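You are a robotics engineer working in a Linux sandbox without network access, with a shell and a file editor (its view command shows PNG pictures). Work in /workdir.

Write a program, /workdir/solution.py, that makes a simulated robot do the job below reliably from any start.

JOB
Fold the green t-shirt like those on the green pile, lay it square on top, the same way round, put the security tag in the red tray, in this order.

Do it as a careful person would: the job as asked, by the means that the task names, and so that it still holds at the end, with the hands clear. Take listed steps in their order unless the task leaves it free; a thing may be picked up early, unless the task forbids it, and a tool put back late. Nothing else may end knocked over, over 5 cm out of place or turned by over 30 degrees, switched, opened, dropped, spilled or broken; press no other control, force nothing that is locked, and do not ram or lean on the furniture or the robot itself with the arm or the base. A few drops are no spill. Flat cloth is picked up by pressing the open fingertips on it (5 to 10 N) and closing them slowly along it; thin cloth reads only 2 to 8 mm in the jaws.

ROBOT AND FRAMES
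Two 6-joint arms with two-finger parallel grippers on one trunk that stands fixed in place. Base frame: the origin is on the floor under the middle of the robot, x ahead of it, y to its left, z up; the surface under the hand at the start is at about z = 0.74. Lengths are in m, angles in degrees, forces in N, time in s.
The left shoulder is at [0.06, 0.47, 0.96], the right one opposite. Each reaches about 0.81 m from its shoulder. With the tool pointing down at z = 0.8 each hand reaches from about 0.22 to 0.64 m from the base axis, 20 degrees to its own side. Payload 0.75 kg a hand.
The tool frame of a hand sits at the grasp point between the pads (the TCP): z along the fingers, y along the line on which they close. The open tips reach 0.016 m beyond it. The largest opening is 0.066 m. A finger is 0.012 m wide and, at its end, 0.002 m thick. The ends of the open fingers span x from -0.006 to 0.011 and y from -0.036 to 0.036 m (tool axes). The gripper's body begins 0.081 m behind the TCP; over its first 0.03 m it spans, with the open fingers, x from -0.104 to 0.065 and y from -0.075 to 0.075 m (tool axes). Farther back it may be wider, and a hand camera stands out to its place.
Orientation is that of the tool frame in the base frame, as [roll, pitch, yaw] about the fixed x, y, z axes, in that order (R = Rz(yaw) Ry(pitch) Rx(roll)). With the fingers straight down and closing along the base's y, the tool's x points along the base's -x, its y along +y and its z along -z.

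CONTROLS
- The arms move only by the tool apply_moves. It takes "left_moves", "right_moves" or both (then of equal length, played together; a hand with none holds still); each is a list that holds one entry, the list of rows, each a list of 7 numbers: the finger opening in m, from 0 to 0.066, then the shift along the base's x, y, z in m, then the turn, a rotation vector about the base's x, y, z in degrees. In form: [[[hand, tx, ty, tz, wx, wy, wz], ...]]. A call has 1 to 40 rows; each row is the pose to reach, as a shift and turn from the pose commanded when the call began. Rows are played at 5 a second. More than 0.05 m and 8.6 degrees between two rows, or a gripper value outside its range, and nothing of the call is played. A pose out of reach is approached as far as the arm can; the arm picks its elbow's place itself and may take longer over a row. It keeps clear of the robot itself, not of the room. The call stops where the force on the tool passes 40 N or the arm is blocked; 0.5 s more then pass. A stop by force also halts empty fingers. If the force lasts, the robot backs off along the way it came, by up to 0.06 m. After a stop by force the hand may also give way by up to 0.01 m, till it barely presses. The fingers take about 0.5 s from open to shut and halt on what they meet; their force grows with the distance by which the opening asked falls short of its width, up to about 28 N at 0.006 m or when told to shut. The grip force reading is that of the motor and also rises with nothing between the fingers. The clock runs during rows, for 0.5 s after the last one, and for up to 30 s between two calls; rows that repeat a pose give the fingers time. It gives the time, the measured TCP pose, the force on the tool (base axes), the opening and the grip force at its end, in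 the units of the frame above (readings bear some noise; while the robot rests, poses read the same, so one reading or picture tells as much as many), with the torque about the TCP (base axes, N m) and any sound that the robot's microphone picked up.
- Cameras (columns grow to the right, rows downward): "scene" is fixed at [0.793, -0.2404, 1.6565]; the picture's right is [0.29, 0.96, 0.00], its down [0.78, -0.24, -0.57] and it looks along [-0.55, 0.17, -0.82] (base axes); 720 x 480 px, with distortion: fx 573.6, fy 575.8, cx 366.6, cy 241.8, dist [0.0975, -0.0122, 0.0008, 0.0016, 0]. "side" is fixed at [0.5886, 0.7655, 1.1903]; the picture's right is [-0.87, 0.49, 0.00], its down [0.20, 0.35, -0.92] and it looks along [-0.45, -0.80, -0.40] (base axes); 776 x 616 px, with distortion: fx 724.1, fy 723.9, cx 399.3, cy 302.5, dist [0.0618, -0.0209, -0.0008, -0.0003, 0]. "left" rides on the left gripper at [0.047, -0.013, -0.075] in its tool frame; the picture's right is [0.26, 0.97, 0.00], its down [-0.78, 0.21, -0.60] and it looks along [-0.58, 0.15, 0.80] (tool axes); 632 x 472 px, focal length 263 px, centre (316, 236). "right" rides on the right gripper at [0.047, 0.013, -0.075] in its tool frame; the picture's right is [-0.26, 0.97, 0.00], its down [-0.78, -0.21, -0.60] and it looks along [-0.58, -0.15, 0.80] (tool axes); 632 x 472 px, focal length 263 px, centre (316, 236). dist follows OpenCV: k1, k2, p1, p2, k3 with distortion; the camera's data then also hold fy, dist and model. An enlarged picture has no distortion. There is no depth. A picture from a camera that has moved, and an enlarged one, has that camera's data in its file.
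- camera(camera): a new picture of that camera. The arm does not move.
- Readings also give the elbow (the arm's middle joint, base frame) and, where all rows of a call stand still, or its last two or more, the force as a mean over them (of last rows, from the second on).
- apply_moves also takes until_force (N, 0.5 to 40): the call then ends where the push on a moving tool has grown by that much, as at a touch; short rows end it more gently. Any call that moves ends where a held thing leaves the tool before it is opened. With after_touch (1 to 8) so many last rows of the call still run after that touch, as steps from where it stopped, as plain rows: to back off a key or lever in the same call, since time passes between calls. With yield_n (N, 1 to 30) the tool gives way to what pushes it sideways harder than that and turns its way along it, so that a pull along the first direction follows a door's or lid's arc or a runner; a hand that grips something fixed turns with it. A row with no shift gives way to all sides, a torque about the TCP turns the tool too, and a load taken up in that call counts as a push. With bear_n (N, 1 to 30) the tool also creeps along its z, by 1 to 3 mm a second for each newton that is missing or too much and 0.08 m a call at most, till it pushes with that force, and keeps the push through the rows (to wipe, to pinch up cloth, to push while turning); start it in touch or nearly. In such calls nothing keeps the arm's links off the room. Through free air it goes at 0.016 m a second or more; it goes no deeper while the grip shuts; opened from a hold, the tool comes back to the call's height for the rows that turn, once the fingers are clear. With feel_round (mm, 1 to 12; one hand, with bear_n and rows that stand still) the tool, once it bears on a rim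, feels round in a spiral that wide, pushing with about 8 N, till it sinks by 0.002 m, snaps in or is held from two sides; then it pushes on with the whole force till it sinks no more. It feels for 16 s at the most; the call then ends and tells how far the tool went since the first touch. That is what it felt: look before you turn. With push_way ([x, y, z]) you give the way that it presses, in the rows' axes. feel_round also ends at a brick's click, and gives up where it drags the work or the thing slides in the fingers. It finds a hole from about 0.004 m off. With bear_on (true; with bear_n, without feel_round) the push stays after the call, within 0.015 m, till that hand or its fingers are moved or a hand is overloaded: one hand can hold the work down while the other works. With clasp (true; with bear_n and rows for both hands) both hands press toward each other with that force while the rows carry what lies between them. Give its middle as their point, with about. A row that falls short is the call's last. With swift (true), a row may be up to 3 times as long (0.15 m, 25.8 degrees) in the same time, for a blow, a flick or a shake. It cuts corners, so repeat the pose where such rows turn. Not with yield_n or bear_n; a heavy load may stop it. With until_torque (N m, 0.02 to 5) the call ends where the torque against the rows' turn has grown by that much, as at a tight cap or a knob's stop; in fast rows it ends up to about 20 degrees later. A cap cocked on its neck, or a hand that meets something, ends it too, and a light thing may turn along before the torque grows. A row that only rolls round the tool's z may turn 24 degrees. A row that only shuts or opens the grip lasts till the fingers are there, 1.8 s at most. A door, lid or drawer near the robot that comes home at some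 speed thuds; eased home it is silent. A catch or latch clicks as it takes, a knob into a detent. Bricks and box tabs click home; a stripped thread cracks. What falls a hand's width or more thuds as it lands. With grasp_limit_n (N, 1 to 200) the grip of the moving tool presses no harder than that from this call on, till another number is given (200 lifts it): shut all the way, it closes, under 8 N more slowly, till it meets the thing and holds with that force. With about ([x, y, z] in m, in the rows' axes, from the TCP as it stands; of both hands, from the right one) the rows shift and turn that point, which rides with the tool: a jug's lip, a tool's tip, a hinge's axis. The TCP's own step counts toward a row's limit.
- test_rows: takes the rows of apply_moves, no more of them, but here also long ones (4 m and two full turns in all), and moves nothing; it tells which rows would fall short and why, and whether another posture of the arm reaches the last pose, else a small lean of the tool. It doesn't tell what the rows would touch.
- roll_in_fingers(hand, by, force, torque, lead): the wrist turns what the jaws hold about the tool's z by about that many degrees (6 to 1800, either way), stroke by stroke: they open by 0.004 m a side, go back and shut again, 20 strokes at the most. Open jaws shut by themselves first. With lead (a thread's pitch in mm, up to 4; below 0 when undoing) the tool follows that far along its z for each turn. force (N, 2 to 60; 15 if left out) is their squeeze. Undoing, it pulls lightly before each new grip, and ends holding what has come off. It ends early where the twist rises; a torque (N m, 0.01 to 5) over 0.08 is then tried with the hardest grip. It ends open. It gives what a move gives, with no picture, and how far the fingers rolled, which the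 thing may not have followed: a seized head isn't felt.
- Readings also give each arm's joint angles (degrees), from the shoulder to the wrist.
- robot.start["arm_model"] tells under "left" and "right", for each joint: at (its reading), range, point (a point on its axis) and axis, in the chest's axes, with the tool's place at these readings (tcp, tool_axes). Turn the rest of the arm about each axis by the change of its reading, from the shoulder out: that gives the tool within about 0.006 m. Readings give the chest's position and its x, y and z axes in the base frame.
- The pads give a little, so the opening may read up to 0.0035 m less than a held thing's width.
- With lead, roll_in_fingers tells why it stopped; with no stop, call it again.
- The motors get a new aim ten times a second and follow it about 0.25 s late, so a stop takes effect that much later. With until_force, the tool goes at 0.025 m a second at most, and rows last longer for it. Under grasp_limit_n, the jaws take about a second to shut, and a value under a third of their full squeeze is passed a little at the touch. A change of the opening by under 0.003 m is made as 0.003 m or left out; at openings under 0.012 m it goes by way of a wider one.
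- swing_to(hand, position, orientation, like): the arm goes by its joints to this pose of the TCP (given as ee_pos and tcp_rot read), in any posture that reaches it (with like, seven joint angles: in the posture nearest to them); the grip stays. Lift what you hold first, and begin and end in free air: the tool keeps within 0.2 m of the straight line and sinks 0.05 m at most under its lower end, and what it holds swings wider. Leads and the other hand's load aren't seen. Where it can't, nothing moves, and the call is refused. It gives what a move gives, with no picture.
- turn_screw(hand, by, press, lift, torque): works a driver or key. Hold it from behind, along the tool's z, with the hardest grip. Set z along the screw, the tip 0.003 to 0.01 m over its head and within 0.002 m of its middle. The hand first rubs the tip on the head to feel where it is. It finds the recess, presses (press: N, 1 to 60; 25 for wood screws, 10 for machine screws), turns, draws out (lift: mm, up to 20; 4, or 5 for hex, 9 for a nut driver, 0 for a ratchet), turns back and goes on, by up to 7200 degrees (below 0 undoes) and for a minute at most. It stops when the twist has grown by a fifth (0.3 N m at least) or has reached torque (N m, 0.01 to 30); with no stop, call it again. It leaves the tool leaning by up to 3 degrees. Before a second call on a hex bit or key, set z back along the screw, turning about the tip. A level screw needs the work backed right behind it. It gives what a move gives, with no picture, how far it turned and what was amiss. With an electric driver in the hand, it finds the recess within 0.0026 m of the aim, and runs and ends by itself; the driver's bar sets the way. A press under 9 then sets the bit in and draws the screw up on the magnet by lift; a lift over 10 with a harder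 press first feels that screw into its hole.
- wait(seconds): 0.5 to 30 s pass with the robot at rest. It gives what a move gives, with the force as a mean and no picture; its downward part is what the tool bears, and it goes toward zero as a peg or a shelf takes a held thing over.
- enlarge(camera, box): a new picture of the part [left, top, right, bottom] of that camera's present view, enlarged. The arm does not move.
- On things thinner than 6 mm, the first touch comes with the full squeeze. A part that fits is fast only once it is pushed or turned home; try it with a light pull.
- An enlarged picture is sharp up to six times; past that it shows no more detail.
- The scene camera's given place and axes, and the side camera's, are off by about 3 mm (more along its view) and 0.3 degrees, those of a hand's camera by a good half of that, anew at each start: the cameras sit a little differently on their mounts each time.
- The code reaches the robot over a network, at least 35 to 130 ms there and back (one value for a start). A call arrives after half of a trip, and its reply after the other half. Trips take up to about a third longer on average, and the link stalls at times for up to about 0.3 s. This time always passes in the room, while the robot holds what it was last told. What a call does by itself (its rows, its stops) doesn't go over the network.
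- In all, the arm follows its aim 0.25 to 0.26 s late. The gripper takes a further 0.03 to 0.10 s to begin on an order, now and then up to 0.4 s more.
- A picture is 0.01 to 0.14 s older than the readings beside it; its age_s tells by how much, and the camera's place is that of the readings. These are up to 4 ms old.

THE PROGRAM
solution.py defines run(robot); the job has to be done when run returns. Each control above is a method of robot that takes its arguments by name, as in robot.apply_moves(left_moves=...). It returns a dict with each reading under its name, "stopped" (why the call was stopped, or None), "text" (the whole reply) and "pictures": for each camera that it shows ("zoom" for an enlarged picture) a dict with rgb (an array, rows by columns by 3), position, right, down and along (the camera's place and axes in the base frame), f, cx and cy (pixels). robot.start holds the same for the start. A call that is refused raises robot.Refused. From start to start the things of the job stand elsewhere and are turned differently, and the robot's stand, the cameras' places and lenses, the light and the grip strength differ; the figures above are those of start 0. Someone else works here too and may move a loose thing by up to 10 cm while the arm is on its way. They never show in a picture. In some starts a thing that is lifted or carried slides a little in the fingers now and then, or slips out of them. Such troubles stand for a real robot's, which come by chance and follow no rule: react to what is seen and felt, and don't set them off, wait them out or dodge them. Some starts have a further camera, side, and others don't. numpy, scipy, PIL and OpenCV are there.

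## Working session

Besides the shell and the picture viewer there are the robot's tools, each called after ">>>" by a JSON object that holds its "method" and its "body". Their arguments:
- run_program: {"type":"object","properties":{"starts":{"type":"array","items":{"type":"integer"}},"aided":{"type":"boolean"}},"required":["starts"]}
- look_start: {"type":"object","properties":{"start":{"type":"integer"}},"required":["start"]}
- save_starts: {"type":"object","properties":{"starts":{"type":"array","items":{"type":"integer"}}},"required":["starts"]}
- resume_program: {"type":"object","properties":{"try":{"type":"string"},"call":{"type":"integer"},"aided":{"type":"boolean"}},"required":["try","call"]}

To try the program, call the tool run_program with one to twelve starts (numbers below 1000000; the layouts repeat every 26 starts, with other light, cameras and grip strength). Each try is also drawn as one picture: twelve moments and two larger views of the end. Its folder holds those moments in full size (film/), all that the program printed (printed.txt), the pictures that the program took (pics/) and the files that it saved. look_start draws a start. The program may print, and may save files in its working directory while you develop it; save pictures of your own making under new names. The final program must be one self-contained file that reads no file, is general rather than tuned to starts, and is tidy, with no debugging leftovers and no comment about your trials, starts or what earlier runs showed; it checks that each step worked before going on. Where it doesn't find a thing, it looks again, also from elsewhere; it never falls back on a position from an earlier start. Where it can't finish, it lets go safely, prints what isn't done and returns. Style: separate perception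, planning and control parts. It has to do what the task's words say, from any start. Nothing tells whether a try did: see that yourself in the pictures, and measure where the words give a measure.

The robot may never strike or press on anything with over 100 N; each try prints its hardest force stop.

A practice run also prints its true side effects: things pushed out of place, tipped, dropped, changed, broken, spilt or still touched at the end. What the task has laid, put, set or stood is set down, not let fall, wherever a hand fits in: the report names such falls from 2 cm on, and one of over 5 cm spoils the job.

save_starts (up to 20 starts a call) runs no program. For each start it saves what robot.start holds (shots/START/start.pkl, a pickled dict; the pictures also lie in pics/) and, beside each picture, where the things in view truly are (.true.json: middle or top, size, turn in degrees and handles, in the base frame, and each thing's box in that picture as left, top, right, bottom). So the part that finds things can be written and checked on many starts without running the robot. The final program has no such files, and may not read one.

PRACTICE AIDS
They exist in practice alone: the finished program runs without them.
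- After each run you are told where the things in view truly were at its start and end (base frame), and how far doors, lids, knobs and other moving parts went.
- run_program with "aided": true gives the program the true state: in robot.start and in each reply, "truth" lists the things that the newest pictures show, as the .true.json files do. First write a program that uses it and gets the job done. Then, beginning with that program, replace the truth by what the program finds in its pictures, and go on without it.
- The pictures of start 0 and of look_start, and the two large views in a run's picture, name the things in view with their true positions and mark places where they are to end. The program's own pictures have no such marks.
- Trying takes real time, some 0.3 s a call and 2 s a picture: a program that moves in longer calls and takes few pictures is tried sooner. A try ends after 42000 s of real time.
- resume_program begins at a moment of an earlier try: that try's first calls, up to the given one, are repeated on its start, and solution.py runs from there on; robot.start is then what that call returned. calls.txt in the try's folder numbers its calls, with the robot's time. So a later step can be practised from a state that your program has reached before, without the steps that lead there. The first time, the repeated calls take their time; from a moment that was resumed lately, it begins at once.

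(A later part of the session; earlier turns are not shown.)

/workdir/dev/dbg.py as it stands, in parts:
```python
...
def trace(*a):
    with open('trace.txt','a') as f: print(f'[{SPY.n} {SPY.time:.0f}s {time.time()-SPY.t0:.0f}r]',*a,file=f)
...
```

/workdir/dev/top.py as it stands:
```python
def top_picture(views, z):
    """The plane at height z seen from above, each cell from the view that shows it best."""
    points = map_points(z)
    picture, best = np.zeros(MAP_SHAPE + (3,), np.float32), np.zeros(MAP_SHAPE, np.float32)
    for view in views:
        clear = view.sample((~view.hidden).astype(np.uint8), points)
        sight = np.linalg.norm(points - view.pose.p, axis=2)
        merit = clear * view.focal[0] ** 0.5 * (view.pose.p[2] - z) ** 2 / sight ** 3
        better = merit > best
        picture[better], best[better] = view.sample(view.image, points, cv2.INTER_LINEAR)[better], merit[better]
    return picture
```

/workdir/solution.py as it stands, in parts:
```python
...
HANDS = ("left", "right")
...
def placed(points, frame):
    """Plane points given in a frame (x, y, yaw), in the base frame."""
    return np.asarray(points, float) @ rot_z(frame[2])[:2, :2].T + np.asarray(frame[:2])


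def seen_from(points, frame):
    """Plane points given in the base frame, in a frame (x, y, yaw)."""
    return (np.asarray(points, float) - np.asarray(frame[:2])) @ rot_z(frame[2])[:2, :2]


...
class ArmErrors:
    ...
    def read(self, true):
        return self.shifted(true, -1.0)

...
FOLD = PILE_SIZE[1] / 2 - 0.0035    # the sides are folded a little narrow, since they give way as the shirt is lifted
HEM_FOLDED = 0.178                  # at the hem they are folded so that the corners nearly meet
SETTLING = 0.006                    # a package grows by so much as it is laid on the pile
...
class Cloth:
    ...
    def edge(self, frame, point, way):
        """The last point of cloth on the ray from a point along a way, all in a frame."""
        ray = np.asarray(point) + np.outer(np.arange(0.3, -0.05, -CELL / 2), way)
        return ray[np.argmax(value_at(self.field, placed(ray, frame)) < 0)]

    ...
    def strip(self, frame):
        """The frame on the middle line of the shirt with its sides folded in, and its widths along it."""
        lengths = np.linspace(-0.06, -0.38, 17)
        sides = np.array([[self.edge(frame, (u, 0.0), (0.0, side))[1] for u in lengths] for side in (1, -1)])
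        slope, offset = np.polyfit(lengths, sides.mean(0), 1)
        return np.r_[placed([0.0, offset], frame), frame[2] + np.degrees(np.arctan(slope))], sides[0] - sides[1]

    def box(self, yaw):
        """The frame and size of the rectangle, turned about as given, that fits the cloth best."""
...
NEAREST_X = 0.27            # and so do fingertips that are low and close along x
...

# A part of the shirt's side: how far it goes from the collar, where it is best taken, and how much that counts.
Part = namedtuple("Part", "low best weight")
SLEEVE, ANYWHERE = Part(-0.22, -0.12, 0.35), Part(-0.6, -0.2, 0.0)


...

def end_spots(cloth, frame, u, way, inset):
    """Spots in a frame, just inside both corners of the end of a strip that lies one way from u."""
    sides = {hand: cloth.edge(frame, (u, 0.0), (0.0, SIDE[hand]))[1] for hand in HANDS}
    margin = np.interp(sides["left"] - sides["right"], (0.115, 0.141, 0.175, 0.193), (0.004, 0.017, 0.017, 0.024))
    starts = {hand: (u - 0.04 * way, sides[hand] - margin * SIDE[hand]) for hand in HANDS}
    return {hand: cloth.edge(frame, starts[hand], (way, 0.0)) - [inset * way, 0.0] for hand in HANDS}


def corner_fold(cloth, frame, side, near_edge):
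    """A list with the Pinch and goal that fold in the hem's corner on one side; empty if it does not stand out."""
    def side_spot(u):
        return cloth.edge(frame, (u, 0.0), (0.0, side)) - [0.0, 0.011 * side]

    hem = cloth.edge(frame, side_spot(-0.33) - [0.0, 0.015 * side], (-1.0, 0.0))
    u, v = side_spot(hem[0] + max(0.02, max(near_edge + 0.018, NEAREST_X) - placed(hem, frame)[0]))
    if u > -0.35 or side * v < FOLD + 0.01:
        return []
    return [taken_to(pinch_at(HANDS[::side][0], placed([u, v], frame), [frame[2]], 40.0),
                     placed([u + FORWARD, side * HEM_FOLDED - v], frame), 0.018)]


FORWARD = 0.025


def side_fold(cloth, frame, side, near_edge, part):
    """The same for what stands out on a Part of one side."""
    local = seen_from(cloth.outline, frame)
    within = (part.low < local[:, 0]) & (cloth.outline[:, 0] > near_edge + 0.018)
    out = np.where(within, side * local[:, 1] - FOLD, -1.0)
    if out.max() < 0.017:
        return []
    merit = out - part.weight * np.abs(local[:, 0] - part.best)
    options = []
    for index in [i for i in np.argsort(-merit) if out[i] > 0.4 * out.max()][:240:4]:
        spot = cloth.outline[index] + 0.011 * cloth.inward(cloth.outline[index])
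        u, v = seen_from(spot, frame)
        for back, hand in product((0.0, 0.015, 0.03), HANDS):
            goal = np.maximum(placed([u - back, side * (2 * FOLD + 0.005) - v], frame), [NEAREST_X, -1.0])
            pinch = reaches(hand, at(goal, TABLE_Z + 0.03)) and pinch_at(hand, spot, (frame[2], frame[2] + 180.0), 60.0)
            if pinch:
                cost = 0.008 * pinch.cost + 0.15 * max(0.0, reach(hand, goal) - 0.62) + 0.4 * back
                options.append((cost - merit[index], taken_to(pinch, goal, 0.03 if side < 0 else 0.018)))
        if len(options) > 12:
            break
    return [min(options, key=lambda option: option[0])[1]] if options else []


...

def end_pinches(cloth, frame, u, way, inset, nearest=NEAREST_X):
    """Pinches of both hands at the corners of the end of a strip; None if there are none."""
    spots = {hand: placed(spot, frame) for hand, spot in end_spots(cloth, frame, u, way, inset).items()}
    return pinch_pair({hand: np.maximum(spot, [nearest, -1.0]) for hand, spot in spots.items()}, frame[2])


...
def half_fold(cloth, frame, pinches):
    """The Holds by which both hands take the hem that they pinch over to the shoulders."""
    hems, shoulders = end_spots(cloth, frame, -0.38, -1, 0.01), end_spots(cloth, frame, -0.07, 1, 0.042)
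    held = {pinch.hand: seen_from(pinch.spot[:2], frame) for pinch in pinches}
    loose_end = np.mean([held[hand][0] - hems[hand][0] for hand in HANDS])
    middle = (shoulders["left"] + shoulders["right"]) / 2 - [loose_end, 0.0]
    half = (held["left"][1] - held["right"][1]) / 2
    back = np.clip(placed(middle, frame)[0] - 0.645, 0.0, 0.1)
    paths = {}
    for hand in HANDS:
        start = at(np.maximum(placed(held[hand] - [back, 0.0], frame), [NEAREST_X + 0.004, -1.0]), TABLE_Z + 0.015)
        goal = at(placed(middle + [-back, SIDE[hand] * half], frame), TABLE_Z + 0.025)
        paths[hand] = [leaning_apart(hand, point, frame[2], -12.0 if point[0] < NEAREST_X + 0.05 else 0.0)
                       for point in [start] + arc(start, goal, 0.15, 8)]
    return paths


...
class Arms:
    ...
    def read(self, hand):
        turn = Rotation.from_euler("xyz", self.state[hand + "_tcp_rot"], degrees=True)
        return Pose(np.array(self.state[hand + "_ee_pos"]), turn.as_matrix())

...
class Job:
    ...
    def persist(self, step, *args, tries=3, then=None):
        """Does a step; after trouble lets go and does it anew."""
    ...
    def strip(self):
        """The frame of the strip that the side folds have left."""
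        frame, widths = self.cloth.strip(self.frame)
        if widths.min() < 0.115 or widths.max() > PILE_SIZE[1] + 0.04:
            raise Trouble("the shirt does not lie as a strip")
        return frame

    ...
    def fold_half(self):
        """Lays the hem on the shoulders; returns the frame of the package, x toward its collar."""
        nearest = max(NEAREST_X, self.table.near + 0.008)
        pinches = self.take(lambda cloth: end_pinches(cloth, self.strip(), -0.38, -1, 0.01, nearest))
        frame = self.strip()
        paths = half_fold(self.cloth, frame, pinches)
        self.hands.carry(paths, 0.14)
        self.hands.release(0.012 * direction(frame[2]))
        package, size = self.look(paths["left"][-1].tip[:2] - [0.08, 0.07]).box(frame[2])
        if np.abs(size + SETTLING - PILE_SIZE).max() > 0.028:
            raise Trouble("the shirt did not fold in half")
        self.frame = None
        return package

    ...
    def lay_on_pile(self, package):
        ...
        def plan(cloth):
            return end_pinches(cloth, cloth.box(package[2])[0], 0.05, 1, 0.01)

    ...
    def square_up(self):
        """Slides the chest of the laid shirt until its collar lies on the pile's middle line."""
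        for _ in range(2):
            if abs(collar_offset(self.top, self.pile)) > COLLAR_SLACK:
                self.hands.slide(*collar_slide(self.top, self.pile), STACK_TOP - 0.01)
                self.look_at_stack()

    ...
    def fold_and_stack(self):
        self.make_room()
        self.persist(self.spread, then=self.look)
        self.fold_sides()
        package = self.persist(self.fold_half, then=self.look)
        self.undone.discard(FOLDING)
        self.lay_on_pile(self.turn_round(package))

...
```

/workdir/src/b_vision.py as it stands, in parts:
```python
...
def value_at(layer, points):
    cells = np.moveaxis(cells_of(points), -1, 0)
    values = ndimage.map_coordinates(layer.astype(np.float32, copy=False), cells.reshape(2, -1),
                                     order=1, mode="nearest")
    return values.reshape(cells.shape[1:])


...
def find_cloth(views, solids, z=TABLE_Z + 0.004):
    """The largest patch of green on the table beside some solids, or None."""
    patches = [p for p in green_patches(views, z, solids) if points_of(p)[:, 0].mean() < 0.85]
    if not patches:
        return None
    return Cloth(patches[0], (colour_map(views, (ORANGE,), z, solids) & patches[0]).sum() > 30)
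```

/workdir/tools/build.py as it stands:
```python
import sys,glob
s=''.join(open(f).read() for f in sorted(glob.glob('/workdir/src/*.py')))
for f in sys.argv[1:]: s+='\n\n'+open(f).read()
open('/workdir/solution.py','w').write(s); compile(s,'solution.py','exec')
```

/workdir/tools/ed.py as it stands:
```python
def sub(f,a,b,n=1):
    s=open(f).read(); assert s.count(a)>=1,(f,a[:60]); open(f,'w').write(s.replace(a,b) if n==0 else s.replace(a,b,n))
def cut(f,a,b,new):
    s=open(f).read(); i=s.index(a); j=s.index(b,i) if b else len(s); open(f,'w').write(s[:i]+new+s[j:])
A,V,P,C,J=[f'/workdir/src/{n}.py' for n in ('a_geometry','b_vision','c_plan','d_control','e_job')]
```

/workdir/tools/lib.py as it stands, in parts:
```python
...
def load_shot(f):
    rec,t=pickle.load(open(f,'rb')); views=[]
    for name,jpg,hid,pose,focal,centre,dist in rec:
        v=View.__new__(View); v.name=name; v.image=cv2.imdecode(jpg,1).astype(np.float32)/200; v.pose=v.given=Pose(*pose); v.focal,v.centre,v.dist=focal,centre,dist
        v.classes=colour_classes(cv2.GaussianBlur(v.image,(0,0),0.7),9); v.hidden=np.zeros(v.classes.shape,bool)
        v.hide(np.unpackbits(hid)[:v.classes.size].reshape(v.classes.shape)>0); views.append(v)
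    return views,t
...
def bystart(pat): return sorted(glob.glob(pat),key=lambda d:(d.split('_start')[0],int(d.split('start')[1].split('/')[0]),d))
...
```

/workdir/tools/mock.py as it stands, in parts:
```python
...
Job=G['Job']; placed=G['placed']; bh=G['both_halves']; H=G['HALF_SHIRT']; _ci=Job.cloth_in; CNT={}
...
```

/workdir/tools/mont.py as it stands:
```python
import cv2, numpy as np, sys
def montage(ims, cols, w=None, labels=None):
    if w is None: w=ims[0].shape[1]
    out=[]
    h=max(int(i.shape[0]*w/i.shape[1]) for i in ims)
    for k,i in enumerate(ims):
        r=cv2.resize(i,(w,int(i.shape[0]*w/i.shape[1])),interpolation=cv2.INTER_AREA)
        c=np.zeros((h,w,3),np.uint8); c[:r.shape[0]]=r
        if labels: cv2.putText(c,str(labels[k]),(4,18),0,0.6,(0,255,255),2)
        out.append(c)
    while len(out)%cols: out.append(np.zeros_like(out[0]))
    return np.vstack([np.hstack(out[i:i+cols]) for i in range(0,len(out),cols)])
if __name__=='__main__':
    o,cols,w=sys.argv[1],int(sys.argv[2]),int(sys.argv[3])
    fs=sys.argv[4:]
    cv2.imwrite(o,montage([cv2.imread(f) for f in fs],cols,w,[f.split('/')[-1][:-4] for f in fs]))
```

```bash
cd /workdir && cat tools/hempinch.py; python3 tools/hempinch.py 032 330; cat tools/corn.py | head -30
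```

```text
"""hempinch.py RUN w: the strip's hem with the spots of the first half-fold pinch"""
import sys,re; exec(open('/workdir/tools/lib.py').read())
w=int(sys.argv[2]); ims=[];lab=[]
for d in sum([bystart(f'/workdir/runs/{r}'+('' if 'start' in r else '_*')) for r in sys.argv[1].split(',')],[]):
    T=open(d+'/trace.txt').read().split('== half')[1]; m=re.search(r'pinch left \[(.*?)\].*right \[(.*?)\]',T); sp=[np.array(m[i].split(),float) for i in (1,2)]
    views,t=load_shot(sorted(glob.glob(d+'/m*_side.pkl'))[-1]); c=(sp[0]+sp[1])[:2]/2+[0.04,0]; h=int(w*0.7); S=0.24
    g=(np.indices((h,w)).transpose(1,2,0)-[h/2,w/2])*-S/w; Pp=np.dstack([g+c,np.full((h,w),0.747)])
    v=max(views,key=lambda v:v.sample((~v.hidden).astype(np.uint8),Pp).mean()**8*((v.pose.p[2]-0.74)/np.linalg.norm(v.pose.p-at(c,0.74)))**3)
    im=v.sample(v.image,Pp,cv2.INTER_CUBIC); gl=np.median(im[v.sample(v.classes,Pp)==GREEN][:,1]); im=bgr((im/gl)**2*0.6).copy()
    q=lambda p:(int(w/2-(p[1]-c[1])*w/S),int(h/2-(p[0]-c[0])*w/S))
    cv2.polylines(im,[np.array([q(p) for p in find_cloth(views,[]).outline])],True,(255,0,0),1)
    for p in t['own_corners'][:2]: cv2.circle(im,q(p),3,(255,0,255),1)
    for p in sp: cv2.line(im,q(p-[0.018,0,0]),q(p+[0.018,0,0]),(0,0,255),1)
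    ims.append(im); lab.append(d.split('start')[-1])
save(ims,lab,min(len(ims),1800//w),w)
"""corn.py RUN: hem corners (u,v mm) in the strip, at the half pinch, in the package, hanging, laid"""
import sys,re,glob,ast,numpy as np
def sf(p,f):
    c,s=np.cos(np.radians(f[2])),np.sin(np.radians(f[2])); d=np.array(p[:2])-f[:2]; return np.round(1000*np.array([c*d[0]+s*d[1],-s*d[0]+c*d[1]])).astype(int)
fl=lambda s:np.array(s.split(),float)
for d in sorted(glob.glob(f'/workdir/runs/{sys.argv[1]}_*'),key=lambda d:int(d.split('start')[-1])):
    T=open(d+'/trace.txt').read().replace('\n      own',' own')
    if 'JUDGE drape' not in T or 'HANG' not in T: continue
    own=lambda t,k,i=-1:[ast.literal_eval(x) for x in re.findall(r'\] '+k+r'.* own (\[.*?\]) (\[.*?\])',t)[i]]
    a=T.rsplit('== half',1)[0]; f=fl(re.findall(r'strip \[(.*?)\]',T)[-1]); o=[sf(p,f) for p in own(a,'seen')]
    b=T.split('== drape')[0]; g=fl(re.findall(r'box \[(.*?)\]',b)[-1]); q=[sf(p,g) for p in own(b,'seen')]; size=fl(re.findall(r'box \[.*?\] \[(.*?)\]',b)[-1])
    h=ast.literal_eval(re.search(r'HANG (\{.*\})',T)[1]); m=re.search(r'JUDGE drape.* neck (\[.*?\]) own (\[\[.*?\]\])',T); l=ast.literal_eval(m[2])
    s=lambda v:','.join(str(x) for x in v)
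    print(d.split('start')[-1],'strip',s(o[0]),s(o[1]),'pack',s((1000*size).astype(int)),s(q[0]),s(q[1]),'hands',*map(s,h['hands']),'hang',s(h['own'][0]),s(h['own'][1]),'n',s(h['neck']),'laid',s(l[0]),s(l[1]),'n',m[1])
```

View /workdir/view/a.png

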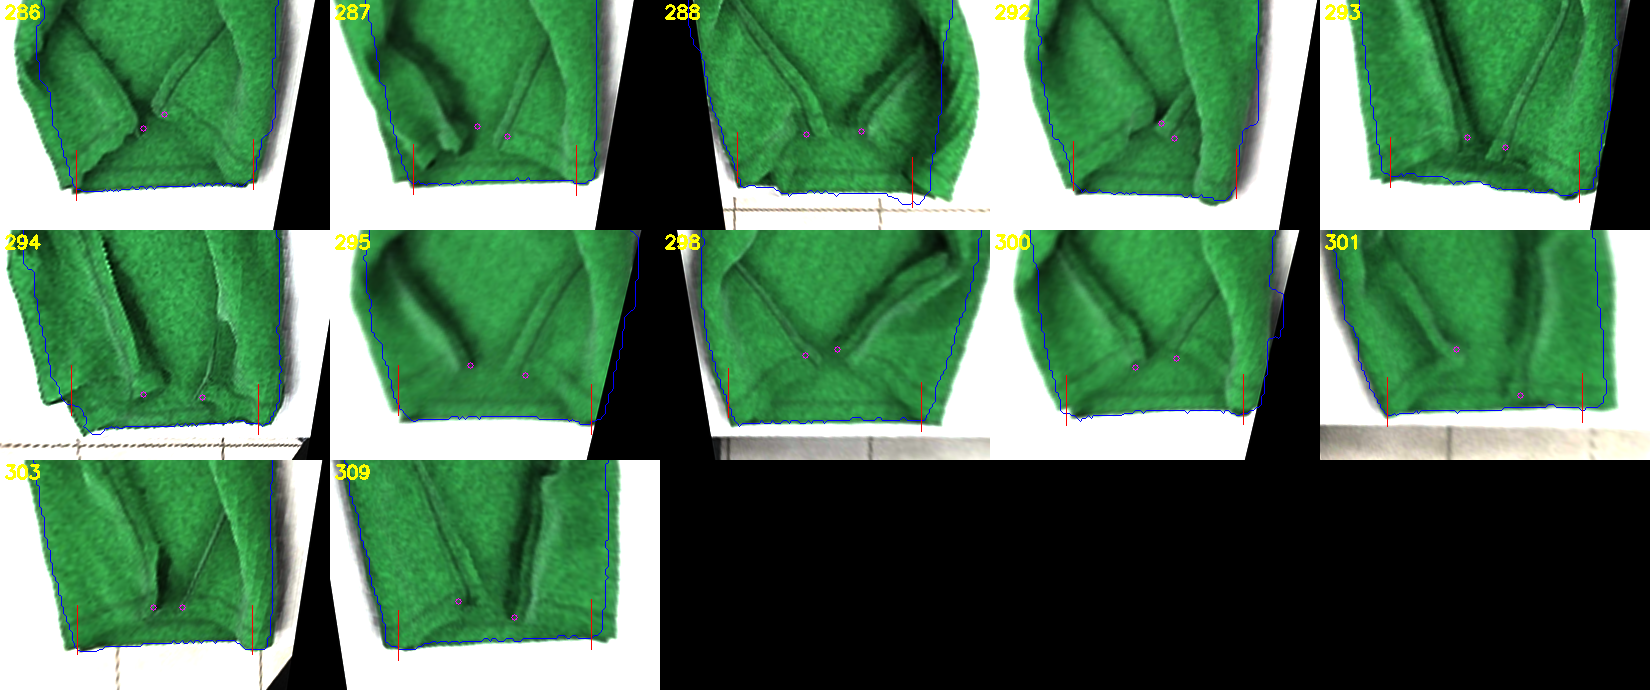

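```bash
cd /workdir && cp -r src old/src032 && cat > /tmp/e1.py <<'EOF'
exec(open('/workdir/tools/ed.py').read())
sub(P,'''# A part of the shirt's side: how far it goes from the collar, where it is best taken, and how much that counts.
Part = namedtuple("Part", "low best weight")
SLEEVE, ANYWHERE = Part(-0.22, -0.12, 0.35), Part(-0.6, -0.2, 0.0)
''','''# A part of the shirt's side: how far it goes from the collar, where it is best taken, how much that counts,
# and how far it is drawn toward the collar as it is folded, to keep the side taut.
Part = namedtuple("Part", "low best weight ahead")
SLEEVE, ANYWHERE = Part(-0.22, -0.12, 0.35, 0.015), Part(-0.6, -0.2, 0.0, 0.0)

# An end of the folded shirt: which way it lies, how far inside its width is measured, and how far inside it is held.
End = namedtuple("End", "way depth inset")
HEM, SHOULDERS, CREASE = End(-1, 0.018, 0.014), End(1, 0.056, 0.046), End(1, 0.06, 0.01)
''')
sub(P,'''def end_spots(cloth, frame, u, way, inset):
    """Spots in a frame, just inside both corners of the end of a strip that lies one way from u."""
''','''def end_spots(cloth, frame, end):
    """Spots in a frame, just inside both corners of an End."""
    way, depth, inset = end
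    u = cloth.edge(frame, (seen_from(cloth.centre, frame)[0], 0.0), (way, 0.0))[0] - depth * way
''')
sub(P,'u + FORWARD','u + 0.005')
sub(P,'''FORWARD = 0.025


''','')
sub(P,'''        for back, hand in product((0.0, 0.015, 0.03), HANDS):
            goal = np.maximum(placed([u - back, side * (2 * FOLD + 0.005) - v], frame), [NEAREST_X, -1.0])
''','''        for back, hand in product((0.0, 0.015, 0.03, 0.045), HANDS):
            goal = np.maximum(placed([u + part.ahead - back, side * (2 * FOLD + 0.005) - v], frame), [NEAREST_X, -1.0])
''')
sub(P,'''def end_pinches(cloth, frame, u, way, inset, nearest=NEAREST_X):
    """Pinches of both hands at the corners of the end of a strip; None if there are none."""
    spots = {hand: placed(spot, frame) for hand, spot in end_spots(cloth, frame, u, way, inset).items()}
''','''def end_pinches(cloth, frame, end, nearest=NEAREST_X):
    """Pinches of both hands at the corners of an End; None if there are none."""
    spots = {hand: placed(spot, frame) for hand, spot in end_spots(cloth, frame, end).items()}
''')
sub(P,'end_spots(cloth, frame, -0.38, -1, 0.01), end_spots(cloth, frame, -0.07, 1, 0.042)','end_spots(cloth, frame, HEM), end_spots(cloth, frame, SHOULDERS)')
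sub(J,'self.strip(), -0.38, -1, 0.01, nearest','self.strip(), HEM, nearest')
sub(J,'cloth.box(package[2])[0], 0.05, 1, 0.01','cloth.box(package[2])[0], CREASE')
sub(V,'HEM_FOLDED = 0.178 ','HEM_FOLDED = 0.175 ')
EOF
python3 /tmp/e1.py && cat > dev/force.py <<'EOF'
def _do(J):
    J.persist(J.survey,tries=2); J.fold_and_stack(); J.square_up()
Job.do=_do
EOF
python3 tools/build.py dev/top.py dev/dbg.py dev/hooks.py dev/force.py && grep -n "\bHEM\b\|SHOULDERS\b" solution.py | head; (time python3 tools/mock.py 0) 2>&1 | tail -8
```

```text
1133:HEM, SHOULDERS, CREASE = End(-1, 0.018, 0.014), End(1, 0.056, 0.046), End(1, 0.06, 0.01)
1235:    hems, shoulders = end_spots(cloth, frame, HEM), end_spots(cloth, frame, SHOULDERS)
1974:        pinches = self.take(lambda cloth: end_pinches(cloth, self.strip(), HEM, nearest))
Not done: put the pile back; put the tag in the tray; put the tray back
ok 281.20000000000016

real	0m15.993s
user	0m19.118s
sys	0m0.607s
```

```bash
cd /workdir && cat tools/lib.py | head -20; cat > /tmp/h2.py <<'EOF'
import sys,re; exec(open('/workdir/tools/lib.py').read())
for d in bystart('/workdir/runs/032_*'):
    T=open(d+'/trace.txt').read().split('== half')[1]; f=np.array(re.search(r'strip \[(.*?)\]',T)[1].split(),float)
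    views,t=load_shot(sorted(glob.glob(d+'/m*_side.pkl'))[-1]); c=find_cloth(views,[])
    s=end_spots(c,f,HEM); sh=end_spots(c,f,SHOULDERS); p=end_pinches(c,f,HEM)
    print(d[-3:],[np.round(1000*v).astype(int).tolist() for v in s.values()],[round(-1000*float(value_at(c.field,placed(v,f)))) for v in s.values()],[np.round(1000*v).astype(int).tolist() for v in sh.values()],p and [(round(q.yaw),q.lean) for q in p])
EOF
python3 /tmp/h2.py
```

```text
import glob,sys,pickle,json
sys.path.insert(0,'/workdir/tools')
from mont import montage
for _f in sorted(glob.glob('/workdir/src/*.py')): exec(compile(open(_f).read(),_f,'exec'))
exec(open('/workdir/dev/top.py').read())
np.set_printoptions(precision=3,suppress=True,linewidth=200)
def bgr(img): return np.clip(img[:,:,::-1]*225,0,255).astype(np.uint8)
def upright(m): return np.ascontiguousarray(m[::-1,::-1])   # robot at the bottom, its left on the left
def px(p): c=cells_of(p); return (int(round(MAP_SHAPE[1]-1-c[1])),int(round(MAP_SHAPE[0]-1-c[0])))
class _R:
    def __init__(s,start): s.start=start
def load_survey(d):
    rec,T=pickle.load(open(d+'/survey.pkl','rb')); st=int(d.split('start')[-1]); s0=pickle.load(open(f'/workdir/shots/{st%26}/start.pkl','rb'))
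    cal=Calibration(); eyes=Eyes(_R(s0),None,cal)
    views=[View(n,p,Pose(*r) if r else None) for n,p,r in rec]
    eyes.learn_fingers(views); return views,cal,eyes,T
def load_shot(f):
    rec,t=pickle.load(open(f,'rb')); views=[]
    for name,jpg,hid,pose,focal,centre,dist in rec:
        v=View.__new__(View); v.name=name; v.image=cv2.imdecode(jpg,1).astype(np.float32)/200; v.pose=v.given=Pose(*pose); v.focal,v.centre,v.dist=focal,centre,dist
286 [[-422, 53], [-418, -54]] [13, 14] [[-61, 66], [-58, -68]] [(-89, np.float64(30.0)), (91, np.float64(30.0))]
287 [[-421, 46], [-424, -63]] [12, 13] [[-58, 61], [-61, -70]] [(-88, np.float64(30.0)), (92, np.float64(30.0))]
288 [[-415, 42], [-421, -67]] [14, 13] [[-65, 69], [-51, -73]] [(-93, np.float64(30.0)), (87, np.float64(30.0))]
292 [[-417, 50], [-424, -57]] [8, 8] [[-64, 66], [-46, -67]] [(-90, np.float64(30.0)), (90, np.float64(30.0))]
293 [[-419, 57], [-425, -70]] [14, 13] [[-55, 65], [-60, -70]] [(-94, np.float64(30.0)), (86, np.float64(30.0))]
294 [[-422, 46], [-419, -69]] [10, 14] [[-61, 66], [-58, -69]] [(-87, np.float64(30.0)), (93, np.float64(30.0))]
295 [[-423, 60], [-420, -66]] [11, 13] [[-59, 72], [-69, -67]] [(-93, np.float64(30.0)), (87, np.float64(30.0))]
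298 [[-419, 60], [-409, -60]] [11, 13] [[-55, 67], [-61, -70]] [(-94, np.float64(30.0)), (86, np.float64(30.0))]
300 [[-423, 55], [-418, -64]] [12, 14] [[-61, 66], [-55, -69]] [(-90, np.float64(30.0)), (90, np.float64(30.0))]
301 [[-410, 57], [-418, -76]] [15, 13] [[-60, 62], [-54, -69]] [(-86, np.float64(25.0)), (94, np.float64(25.0))]
303 [[-428, 50], [-429, -65]] [13, 12] [[-61, 66], [-54, -71]] [(-88, np.float64(30.0)), (92, np.float64(30.0))]
309 [[-425, 58], [-428, -69]] [14, 14] [[-62, 64], [-52, -72]] [(-85, np.float64(30.0)), (95, np.float64(30.0))]
```

>>> {"method": "run_program", "body": {"starts": [312,313,314,315,316,317,318,319,320,321,323,324], "aided": true}}

```text
start 312: the program ran to its end; ended at 404 s after 250 calls; force stops 0; side effects: gt pile was pushed out of place; picture: runs/033_start312/film.png
truly, at the start (base frame, m): green t-shirt middle [0.485, 0.009, 0.768], its own corners (two of the hem, then the upper outer ends) [[0.538, -0.048, 0.742], [0.448, -0.013, 0.741], [0.547, 0.069, 0.741], [0.531, 0.026, 0.777]], the middle of its top edge [0.521, 0.034, 0.769], 22% lying open; security tag middle [0.309, -0.449, 0.751], turned 12.0 degrees; red tray top [0.339, 0.314, 0.744], turned 105.0 degrees; folded green t-shirt middle [0.516, -0.397, 0.792], turned -78.0 degrees; folded green t-shirt middle [0.522, -0.399, 0.771], turned -77.0 degrees; red tray middle [0.339, 0.314, 0.755], turned -75.0 degrees; folded green t-shirt middle [0.527, -0.391, 0.75], turned -79.0 degrees
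truly, at the end (base frame, m): green t-shirt middle [0.389, -0.219, 0.817], its own corners (two of the hem, then the upper outer ends) [[0.441, -0.157, 0.815], [0.465, -0.254, 0.809], [0.415, -0.219, 0.821], [0.417, -0.179, 0.808]], the middle of its top edge [0.5, -0.176, 0.804], 28% lying open; security tag middle [0.289, -0.488, 0.751], turned 12.0 degrees; red tray top [0.334, 0.395, 0.744], turned 90.0 degrees; red tray middle [0.334, 0.395, 0.755], turned -90.0 degrees; folded green t-shirt middle [0.412, -0.214, 0.792], turned -76.0 degrees; folded green t-shirt middle [0.419, -0.217, 0.771], turned -75.0 degrees; folded green t-shirt middle [0.423, -0.208, 0.75], turned -78.0 degrees
Not done: put the pile back; put the tag in the tray; put the tray back

start 313: the program ran to its end; ended at 441 s after 265 calls; force stops 0; side effects: gt pile was pushed out of place; picture: runs/033_start313/film.png
truly, at the start (base frame, m): green t-shirt middle [0.404, 0.125, 0.768], its own corners (two of the hem, then the upper outer ends) [[0.428, 0.051, 0.742], [0.361, 0.121, 0.741], [0.486, 0.154, 0.741], [0.453, 0.122, 0.776]], the middle of its top edge [0.447, 0.133, 0.769], 22% lying open; security tag middle [0.366, -0.263, 0.751], turned 178.0 degrees; red tray top [0.413, 0.339, 0.744], turned 103.0 degrees; red tray middle [0.413, 0.339, 0.755], turned -77.0 degrees; folded green t-shirt middle [0.603, -0.305, 0.792], turned -116.0 degrees; folded green t-shirt middle [0.601, -0.309, 0.771], turned -115.0 degrees; folded green t-shirt middle [0.608, -0.305, 0.75], turned -118.0 degrees
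truly, at the end (base frame, m): green t-shirt middle [0.394, -0.169, 0.817], its own corners (two of the hem, then the upper outer ends) [[0.451, -0.091, 0.812], [0.423, -0.202, 0.81], [0.458, -0.151, 0.807], [0.443, -0.121, 0.809]], the middle of its top edge [0.525, -0.151, 0.804], 33% lying open; security tag middle [0.291, -0.407, 0.751], turned 178.0 degrees; red tray top [0.339, 0.391, 0.744], turned 90.0 degrees; red tray middle [0.339, 0.391, 0.755], turned -90.0 degrees; folded green t-shirt middle [0.417, -0.167, 0.792], turned -79.0 degrees; folded green t-shirt middle [0.423, -0.168, 0.771], turned -77.0 degrees; folded green t-shirt middle [0.428, -0.161, 0.75], turned -80.0 degrees
Not done: put the pile back; put the tag in the tray; put the tray back

start 314: the program ran to its end; ended at 438 s after 267 calls; force stops 0; side effects: gt pile was pushed out of place; picture: runs/033_start314/film.png
truly, at the start (base frame, m): green t-shirt middle [0.466, -0.165, 0.768], its own corners (two of the hem, then the upper outer ends) [[0.532, -0.205, 0.742], [0.437, -0.196, 0.741], [0.51, -0.089, 0.741], [0.506, -0.135, 0.776]], the middle of its top edge [0.494, -0.13, 0.769], 22% lying open; security tag middle [0.322, -0.432, 0.751], turned 81.0 degrees; red tray top [0.49, 0.141, 0.744], turned 120.0 degrees; red tray middle [0.49, 0.141, 0.755], turned -60.0 degrees; folded green t-shirt middle [0.567, -0.529, 0.792], turned -106.0 degrees; folded green t-shirt middle [0.567, -0.541, 0.771], turned -105.0 degrees; folded green t-shirt middle [0.574, -0.535, 0.75], turned -107.0 degrees
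truly, at the end (base frame, m): green t-shirt middle [0.393, -0.179, 0.816], its own corners (two of the hem, then the upper outer ends) [[0.447, -0.124, 0.806], [0.465, -0.228, 0.805], [0.466, -0.228, 0.811], [0.408, -0.133, 0.811]], the middle of its top edge [0.519, -0.153, 0.804], 30% lying open; security tag middle [0.313, -0.59, 0.751], turned 82.0 degrees; red tray top [0.373, 0.324, 0.744], turned 90.0 degrees; red tray middle [0.373, 0.324, 0.755], turned -90.0 degrees; folded green t-shirt middle [0.408, -0.178, 0.792], turned -76.0 degrees; folded green t-shirt middle [0.415, -0.181, 0.771], turned -75.0 degrees; folded green t-shirt middle [0.419, -0.172, 0.75], turned -78.0 degrees
Not done: put the pile back; put the tag in the tray; put the tray back

start 315: the program ran to its end; ended at 413 s after 253 calls; force stops 0; side effects: gt pile was pushed out of place; picture: runs/033_start315/film.png
truly, at the start (base frame, m): green t-shirt middle [0.411, -0.118, 0.768], its own corners (two of the hem, then the upper outer ends) [[0.479, -0.155, 0.742], [0.383, -0.15, 0.741], [0.453, -0.041, 0.741], [0.45, -0.087, 0.776]], the middle of its top edge [0.438, -0.082, 0.769], 22% lying open; security tag middle [0.325, -0.407, 0.751], turned 148.0 degrees; red tray top [0.354, 0.108, 0.744], turned 69.0 degrees; red tray middle [0.354, 0.108, 0.755], turned -111.0 degrees; folded green t-shirt middle [0.504, -0.589, 0.792], turned -76.0 degrees; folded green t-shirt middle [0.51, -0.592, 0.771], turned -74.0 degrees
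truly, at the end (base frame, m): green t-shirt middle [0.392, -0.198, 0.816], its own corners (two of the hem, then the upper outer ends) [[0.454, -0.127, 0.807], [0.485, -0.231, 0.811], [0.423, -0.171, 0.826], [0.409, -0.131, 0.812]], the middle of its top edge [0.513, -0.18, 0.804], 29% lying open; security tag middle [0.292, -0.63, 0.751], turned 151.0 degrees; red tray middle [0.333, 0.372, 0.755], turned -91.0 degrees; folded green t-shirt middle [0.414, -0.2, 0.792], turned -74.0 degrees; folded green t-shirt middle [0.421, -0.204, 0.771], turned -73.0 degrees; folded green t-shirt middle [0.425, -0.195, 0.75], turned -76.0 degrees
Not done: put the pile back; put the tag in the tray; put the tray back

start 316: the program ran to its end; ended at 395 s after 230 calls; force stops 0; side effects: gt pile was pushed out of place; picture: runs/033_start316/film.png
truly, at the start (base frame, m): green t-shirt middle [0.431, -0.163, 0.768], its own corners (two of the hem, then the upper outer ends) [[0.469, -0.231, 0.742], [0.391, -0.175, 0.741], [0.507, -0.12, 0.741], [0.481, -0.157, 0.777]], the middle of its top edge [0.473, -0.147, 0.769], 22% lying open; security tag middle [0.274, -0.598, 0.751], turned 174.0 degrees; red tray top [0.476, 0.201, 0.744], turned 64.0 degrees; red tray middle [0.476, 0.201, 0.755], turned -116.0 degrees; folded green t-shirt middle [0.489, -0.501, 0.792], turned -76.0 degrees; folded green t-shirt middle [0.495, -0.504, 0.771], turned -75.0 degrees; folded green t-shirt middle [0.499, -0.495, 0.75], turned -77.0 degrees
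truly, at the end (base frame, m): green t-shirt middle [0.406, -0.194, 0.816], its own corners (two of the hem, then the upper outer ends) [[0.445, -0.129, 0.808], [0.491, -0.249, 0.813], [0.448, -0.183, 0.817], [0.455, -0.12, 0.809]], the middle of its top edge [0.533, -0.17, 0.8], 31% lying open; security tag middle [0.274, -0.598, 0.751], turned 174.0 degrees; red tray top [0.326, 0.322, 0.744], turned 90.0 degrees; red tray middle [0.326, 0.322, 0.755], turned -90.0 degrees; folded green t-shirt middle [0.417, -0.196, 0.792], turned -76.0 degrees; folded green t-shirt middle [0.423, -0.2, 0.771], turned -75.0 degrees; folded green t-shirt middle [0.427, -0.191, 0.75], turned -77.0 degrees
Not done: put the pile back; put the tag in the tray; put the tray back

start 317: the program ran to its end; ended at 403 s after 256 calls; force stops 0; side effects: gt pile was pushed out of place; picture: runs/033_start317/film.png
truly, at the start (base frame, m): green t-shirt middle [0.514, -0.091, 0.768], its own corners (two of the hem, then the upper outer ends) [[0.576, -0.138, 0.742], [0.482, -0.119, 0.741], [0.565, -0.021, 0.741], [0.557, -0.066, 0.776]], the middle of its top edge [0.545, -0.06, 0.769], 22% lying open; security tag middle [0.303, -0.31, 0.751], turned -161.0 degrees; red tray top [0.417, 0.186, 0.744], turned 83.0 degrees; red tray middle [0.417, 0.186, 0.755], turned -97.0 degrees; folded green t-shirt middle [0.561, -0.52, 0.792], turned -102.0 degrees; folded green t-shirt middle [0.563, -0.534, 0.771], turned -101.0 degrees; folded green t-shirt middle [0.569, -0.527, 0.75], turned -104.0 degrees
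truly, at the end (base frame, m): green t-shirt middle [0.396, -0.166, 0.816], its own corners (two of the hem, then the upper outer ends) [[0.461, -0.122, 0.816], [0.484, -0.218, 0.81], [0.428, -0.129, 0.817], [0.46, -0.148, 0.809]], the middle of its top edge [0.516, -0.148, 0.804], 28% lying open; security tag middle [0.289, -0.525, 0.751], turned -163.0 degrees; red tray top [0.334, 0.394, 0.744], turned 91.0 degrees; red tray middle [0.334, 0.394, 0.755], turned -89.0 degrees; folded green t-shirt middle [0.411, -0.167, 0.792], turned -77.0 degrees; folded green t-shirt middle [0.418, -0.169, 0.771], turned -76.0 degrees; folded green t-shirt middle [0.422, -0.161, 0.75], turned -79.0 degrees
Not done: put the pile back; put the tag in the tray; put the tray back

start 318: the program ran to its end; ended at 388 s after 239 calls; force stops 0; side effects: gt pile was pushed out of place; picture: runs/033_start318/film.png
truly, at the start (base frame, m): green t-shirt middle [0.47, 0.168, 0.768], its own corners (two of the hem, then the upper outer ends) [[0.502, 0.097, 0.742], [0.428, 0.158, 0.741], [0.548, 0.205, 0.741], [0.52, 0.169, 0.776]], the middle of its top edge [0.512, 0.18, 0.769], 22% lying open; security tag middle [0.277, -0.376, 0.751], turned -47.0 degrees; red tray top [0.494, 0.425, 0.744], turned 79.0 degrees; red tray middle [0.494, 0.425, 0.755], turned -101.0 degrees; folded green t-shirt middle [0.559, -0.206, 0.792], turned -71.0 degrees; folded green t-shirt middle [0.565, -0.213, 0.771], turned -70.0 degrees; folded green t-shirt middle [0.569, -0.203, 0.75], turned -72.0 degrees
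truly, at the end (base frame, m): green t-shirt middle [0.387, -0.16, 0.816], its own corners (two of the hem, then the upper outer ends) [[0.433, -0.09, 0.808], [0.472, -0.217, 0.812], [0.433, -0.129, 0.809], [0.416, -0.051, 0.802]], the middle of its top edge [0.513, -0.141, 0.804], 31% lying open; security tag middle [0.289, -0.456, 0.751], turned -46.0 degrees; red tray top [0.494, 0.425, 0.744], turned 79.0 degrees; red tray middle [0.494, 0.425, 0.755], turned -101.0 degrees; folded green t-shirt middle [0.409, -0.169, 0.792], turned -78.0 degrees; folded green t-shirt middle [0.416, -0.171, 0.771], turned -77.0 degrees; folded green t-shirt middle [0.42, -0.163, 0.75], turned -79.0 degrees
Not done: put the pile back; put the tag in the tray

start 319: the program ran to its end; ended at 405 s after 255 calls; force stops 0; side effects: gt pile was pushed out of place; picture: runs/033_start319/film.png
truly, at the start (base frame, m): green t-shirt middle [0.425, -0.086, 0.768], its own corners (two of the hem, then the upper outer ends) [[0.463, -0.154, 0.742], [0.385, -0.098, 0.741], [0.501, -0.042, 0.741], [0.475, -0.08, 0.776]], the middle of its top edge [0.467, -0.069, 0.769], 22% lying open; security tag middle [0.281, -0.292, 0.751], turned 52.0 degrees; red tray top [0.403, 0.283, 0.744], turned 98.0 degrees; folded green t-shirt middle [0.5, -0.465, 0.792], turned -74.0 degrees; red tray middle [0.403, 0.283, 0.755], turned -82.0 degrees; folded green t-shirt middle [0.506, -0.469, 0.771], turned -73.0 degrees; folded green t-shirt middle [0.51, -0.46, 0.75], turned -75.0 degrees
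truly, at the end (base frame, m): green t-shirt middle [0.415, -0.216, 0.814], its own corners (two of the hem, then the upper outer ends) [[0.463, -0.139, 0.814], [0.507, -0.238, 0.807], [0.451, -0.171, 0.816], [0.457, -0.111, 0.811]], the middle of its top edge [0.538, -0.2, 0.803], 30% lying open; security tag middle [0.296, -0.544, 0.751], turned 52.0 degrees; red tray top [0.337, 0.395, 0.744], turned 90.0 degrees; red tray middle [0.337, 0.395, 0.755], turned -90.0 degrees; folded green t-shirt middle [0.421, -0.221, 0.792], turned -73.0 degrees; folded green t-shirt middle [0.428, -0.226, 0.771], turned -72.0 degrees; folded green t-shirt middle [0.432, -0.217, 0.75], turned -74.0 degrees
Not done: put the pile back; put the tag in the tray; put the tray back

start 320: the program ran to its end; ended at 418 s after 258 calls; force stops 0; side effects: gt pile was pushed out of place; picture: runs/033_start320/film.png
truly, at the start (base frame, m): green t-shirt middle [0.489, 0.224, 0.768], its own corners (two of the hem, then the upper outer ends) [[0.527, 0.156, 0.742], [0.449, 0.212, 0.741], [0.565, 0.268, 0.741], [0.539, 0.23, 0.776]], the middle of its top edge [0.531, 0.24, 0.769], 22% lying open; security tag middle [0.478, -0.378, 0.751], turned -50.0 degrees; red tray top [0.498, 0.406, 0.744], turned 112.0 degrees; red tray middle [0.498, 0.406, 0.755], turned -68.0 degrees; folded green t-shirt middle [0.531, -0.17, 0.792], turned -99.0 degrees; folded green t-shirt middle [0.533, -0.183, 0.771], turned -98.0 degrees; folded green t-shirt middle [0.539, -0.179, 0.75], turned -100.0 degrees
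truly, at the end (base frame, m): green t-shirt middle [0.393, -0.173, 0.817], its own corners (two of the hem, then the upper outer ends) [[0.455, -0.112, 0.812], [0.457, -0.241, 0.81], [0.46, -0.173, 0.82], [0.431, -0.142, 0.818]], the middle of its top edge [0.513, -0.142, 0.804], 29% lying open; security tag middle [0.338, -0.496, 0.751], turned -50.0 degrees; red tray top [0.498, 0.406, 0.744], turned 112.0 degrees; red tray middle [0.498, 0.406, 0.755], turned -68.0 degrees; folded green t-shirt middle [0.408, -0.168, 0.792], turned -78.0 degrees; folded green t-shirt middle [0.415, -0.17, 0.771], turned -77.0 degrees; folded green t-shirt middle [0.419, -0.162, 0.75], turned -79.0 degrees
Not done: put the pile back; put the tag in the tray

start 321: the program ran to its end; ended at 411 s after 250 calls; force stops 0; side effects: gt pile was pushed out of place; picture: runs/033_start321/film.png
truly, at the start (base frame, m): green t-shirt middle [0.513, -0.209, 0.768], its own corners (two of the hem, then the upper outer ends) [[0.574, -0.258, 0.742], [0.48, -0.236, 0.741], [0.567, -0.141, 0.741], [0.557, -0.186, 0.776]], the middle of its top edge [0.546, -0.179, 0.769], 22% lying open; security tag middle [0.321, -0.506, 0.751], turned 34.0 degrees; red tray top [0.386, 0.109, 0.744], turned 84.0 degrees; red tray middle [0.386, 0.109, 0.755], turned -96.0 degrees; folded green t-shirt middle [0.564, -0.502, 0.792], turned -110.0 degrees; folded green t-shirt middle [0.564, -0.511, 0.771], turned -109.0 degrees; folded green t-shirt middle [0.571, -0.505, 0.75], turned -111.0 degrees
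truly, at the end (base frame, m): green t-shirt middle [0.398, -0.175, 0.816], its own corners (two of the hem, then the upper outer ends) [[0.458, -0.123, 0.809], [0.497, -0.256, 0.804], [0.436, -0.139, 0.822], [0.438, -0.102, 0.813]], the middle of its top edge [0.52, -0.164, 0.804], 30% lying open; security tag middle [0.287, -0.51, 0.751], turned 33.0 degrees; red tray middle [0.329, 0.322, 0.755], turned -90.0 degrees; folded green t-shirt middle [0.407, -0.178, 0.792], turned -77.0 degrees; folded green t-shirt middle [0.414, -0.181, 0.771], turned -76.0 degrees; folded green t-shirt middle [0.418, -0.172, 0.75], turned -78.0 degrees
Not done: put the pile back; put the tag in the tray; put the tray back

start 323: the program ran to its end; ended at 367 s after 238 calls; force stops 0; side effects: gt pile was pushed out of place; picture: runs/033_start323/film.png
truly, at the start (base frame, m): green t-shirt middle [0.515, -0.09, 0.768], its own corners (two of the hem, then the upper outer ends) [[0.562, -0.152, 0.742], [0.476, -0.108, 0.741], [0.584, -0.037, 0.741], [0.563, -0.078, 0.777]], the middle of its top edge [0.554, -0.068, 0.769], 22% lying open; security tag middle [0.329, -0.282, 0.751], turned -108.0 degrees; red tray top [0.39, 0.237, 0.744], turned 113.0 degrees; red tray middle [0.39, 0.237, 0.755], turned -67.0 degrees; folded green t-shirt middle [0.622, -0.377, 0.792], turned -73.0 degrees; folded green t-shirt middle [0.628, -0.381, 0.771], turned -72.0 degrees; folded green t-shirt middle [0.632, -0.372, 0.75], turned -75.0 degrees
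truly, at the end (base frame, m): green t-shirt middle [0.419, -0.177, 0.816], its own corners (two of the hem, then the upper outer ends) [[0.491, -0.097, 0.806], [0.49, -0.203, 0.819], [0.438, -0.194, 0.814], [0.463, -0.141, 0.821]], the middle of its top edge [0.535, -0.134, 0.804], 30% lying open; security tag middle [0.313, -0.435, 0.751], turned -105.0 degrees; red tray top [0.377, 0.392, 0.744], turned 90.0 degrees; red tray middle [0.377, 0.392, 0.755], turned -90.0 degrees; folded green t-shirt middle [0.432, -0.182, 0.792], turned -72.0 degrees; folded green t-shirt middle [0.439, -0.188, 0.771], turned -71.0 degrees; folded green t-shirt middle [0.443, -0.179, 0.75], turned -74.0 degrees
Not done: put the pile back; put the tag in the tray; put the tray back

start 324: the program ran to its end; ended at 392 s after 256 calls; force stops 0; side effects: gt pile was pushed out of place; picture: runs/033_start324/film.png
truly, at the start (base frame, m): green t-shirt middle [0.549, 0.164, 0.768], its own corners (two of the hem, then the upper outer ends) [[0.62, 0.132, 0.742], [0.524, 0.13, 0.741], [0.584, 0.244, 0.741], [0.586, 0.198, 0.776]], the middle of its top edge [0.573, 0.202, 0.769], 22% lying open; security tag middle [0.458, -0.169, 0.751], turned 29.0 degrees; red tray top [0.464, 0.42, 0.744], turned 76.0 degrees; folded green t-shirt middle [0.554, -0.339, 0.792], turned -72.0 degrees; folded green t-shirt middle [0.56, -0.345, 0.771], turned -71.0 degrees; folded green t-shirt middle [0.563, -0.335, 0.75], turned -74.0 degrees; red tray middle [0.464, 0.42, 0.755], turned -104.0 degrees
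truly, at the end (base frame, m): green t-shirt middle [0.405, -0.215, 0.817], its own corners (two of the hem, then the upper outer ends) [[0.448, -0.151, 0.809], [0.498, -0.28, 0.811], [0.45, -0.194, 0.83], [0.437, -0.157, 0.82]], the middle of its top edge [0.532, -0.198, 0.804], 30% lying open; security tag middle [0.361, -0.528, 0.751], turned 29.0 degrees; red tray top [0.464, 0.42, 0.744], turned 76.0 degrees; red tray middle [0.464, 0.42, 0.755], turned -104.0 degrees; folded green t-shirt middle [0.434, -0.213, 0.792], turned -72.0 degrees; folded green t-shirt middle [0.44, -0.218, 0.771], turned -71.0 degrees; folded green t-shirt middle [0.444, -0.209, 0.75], turned -73.0 degrees
Not done: put the pile back; put the tag in the tray
```

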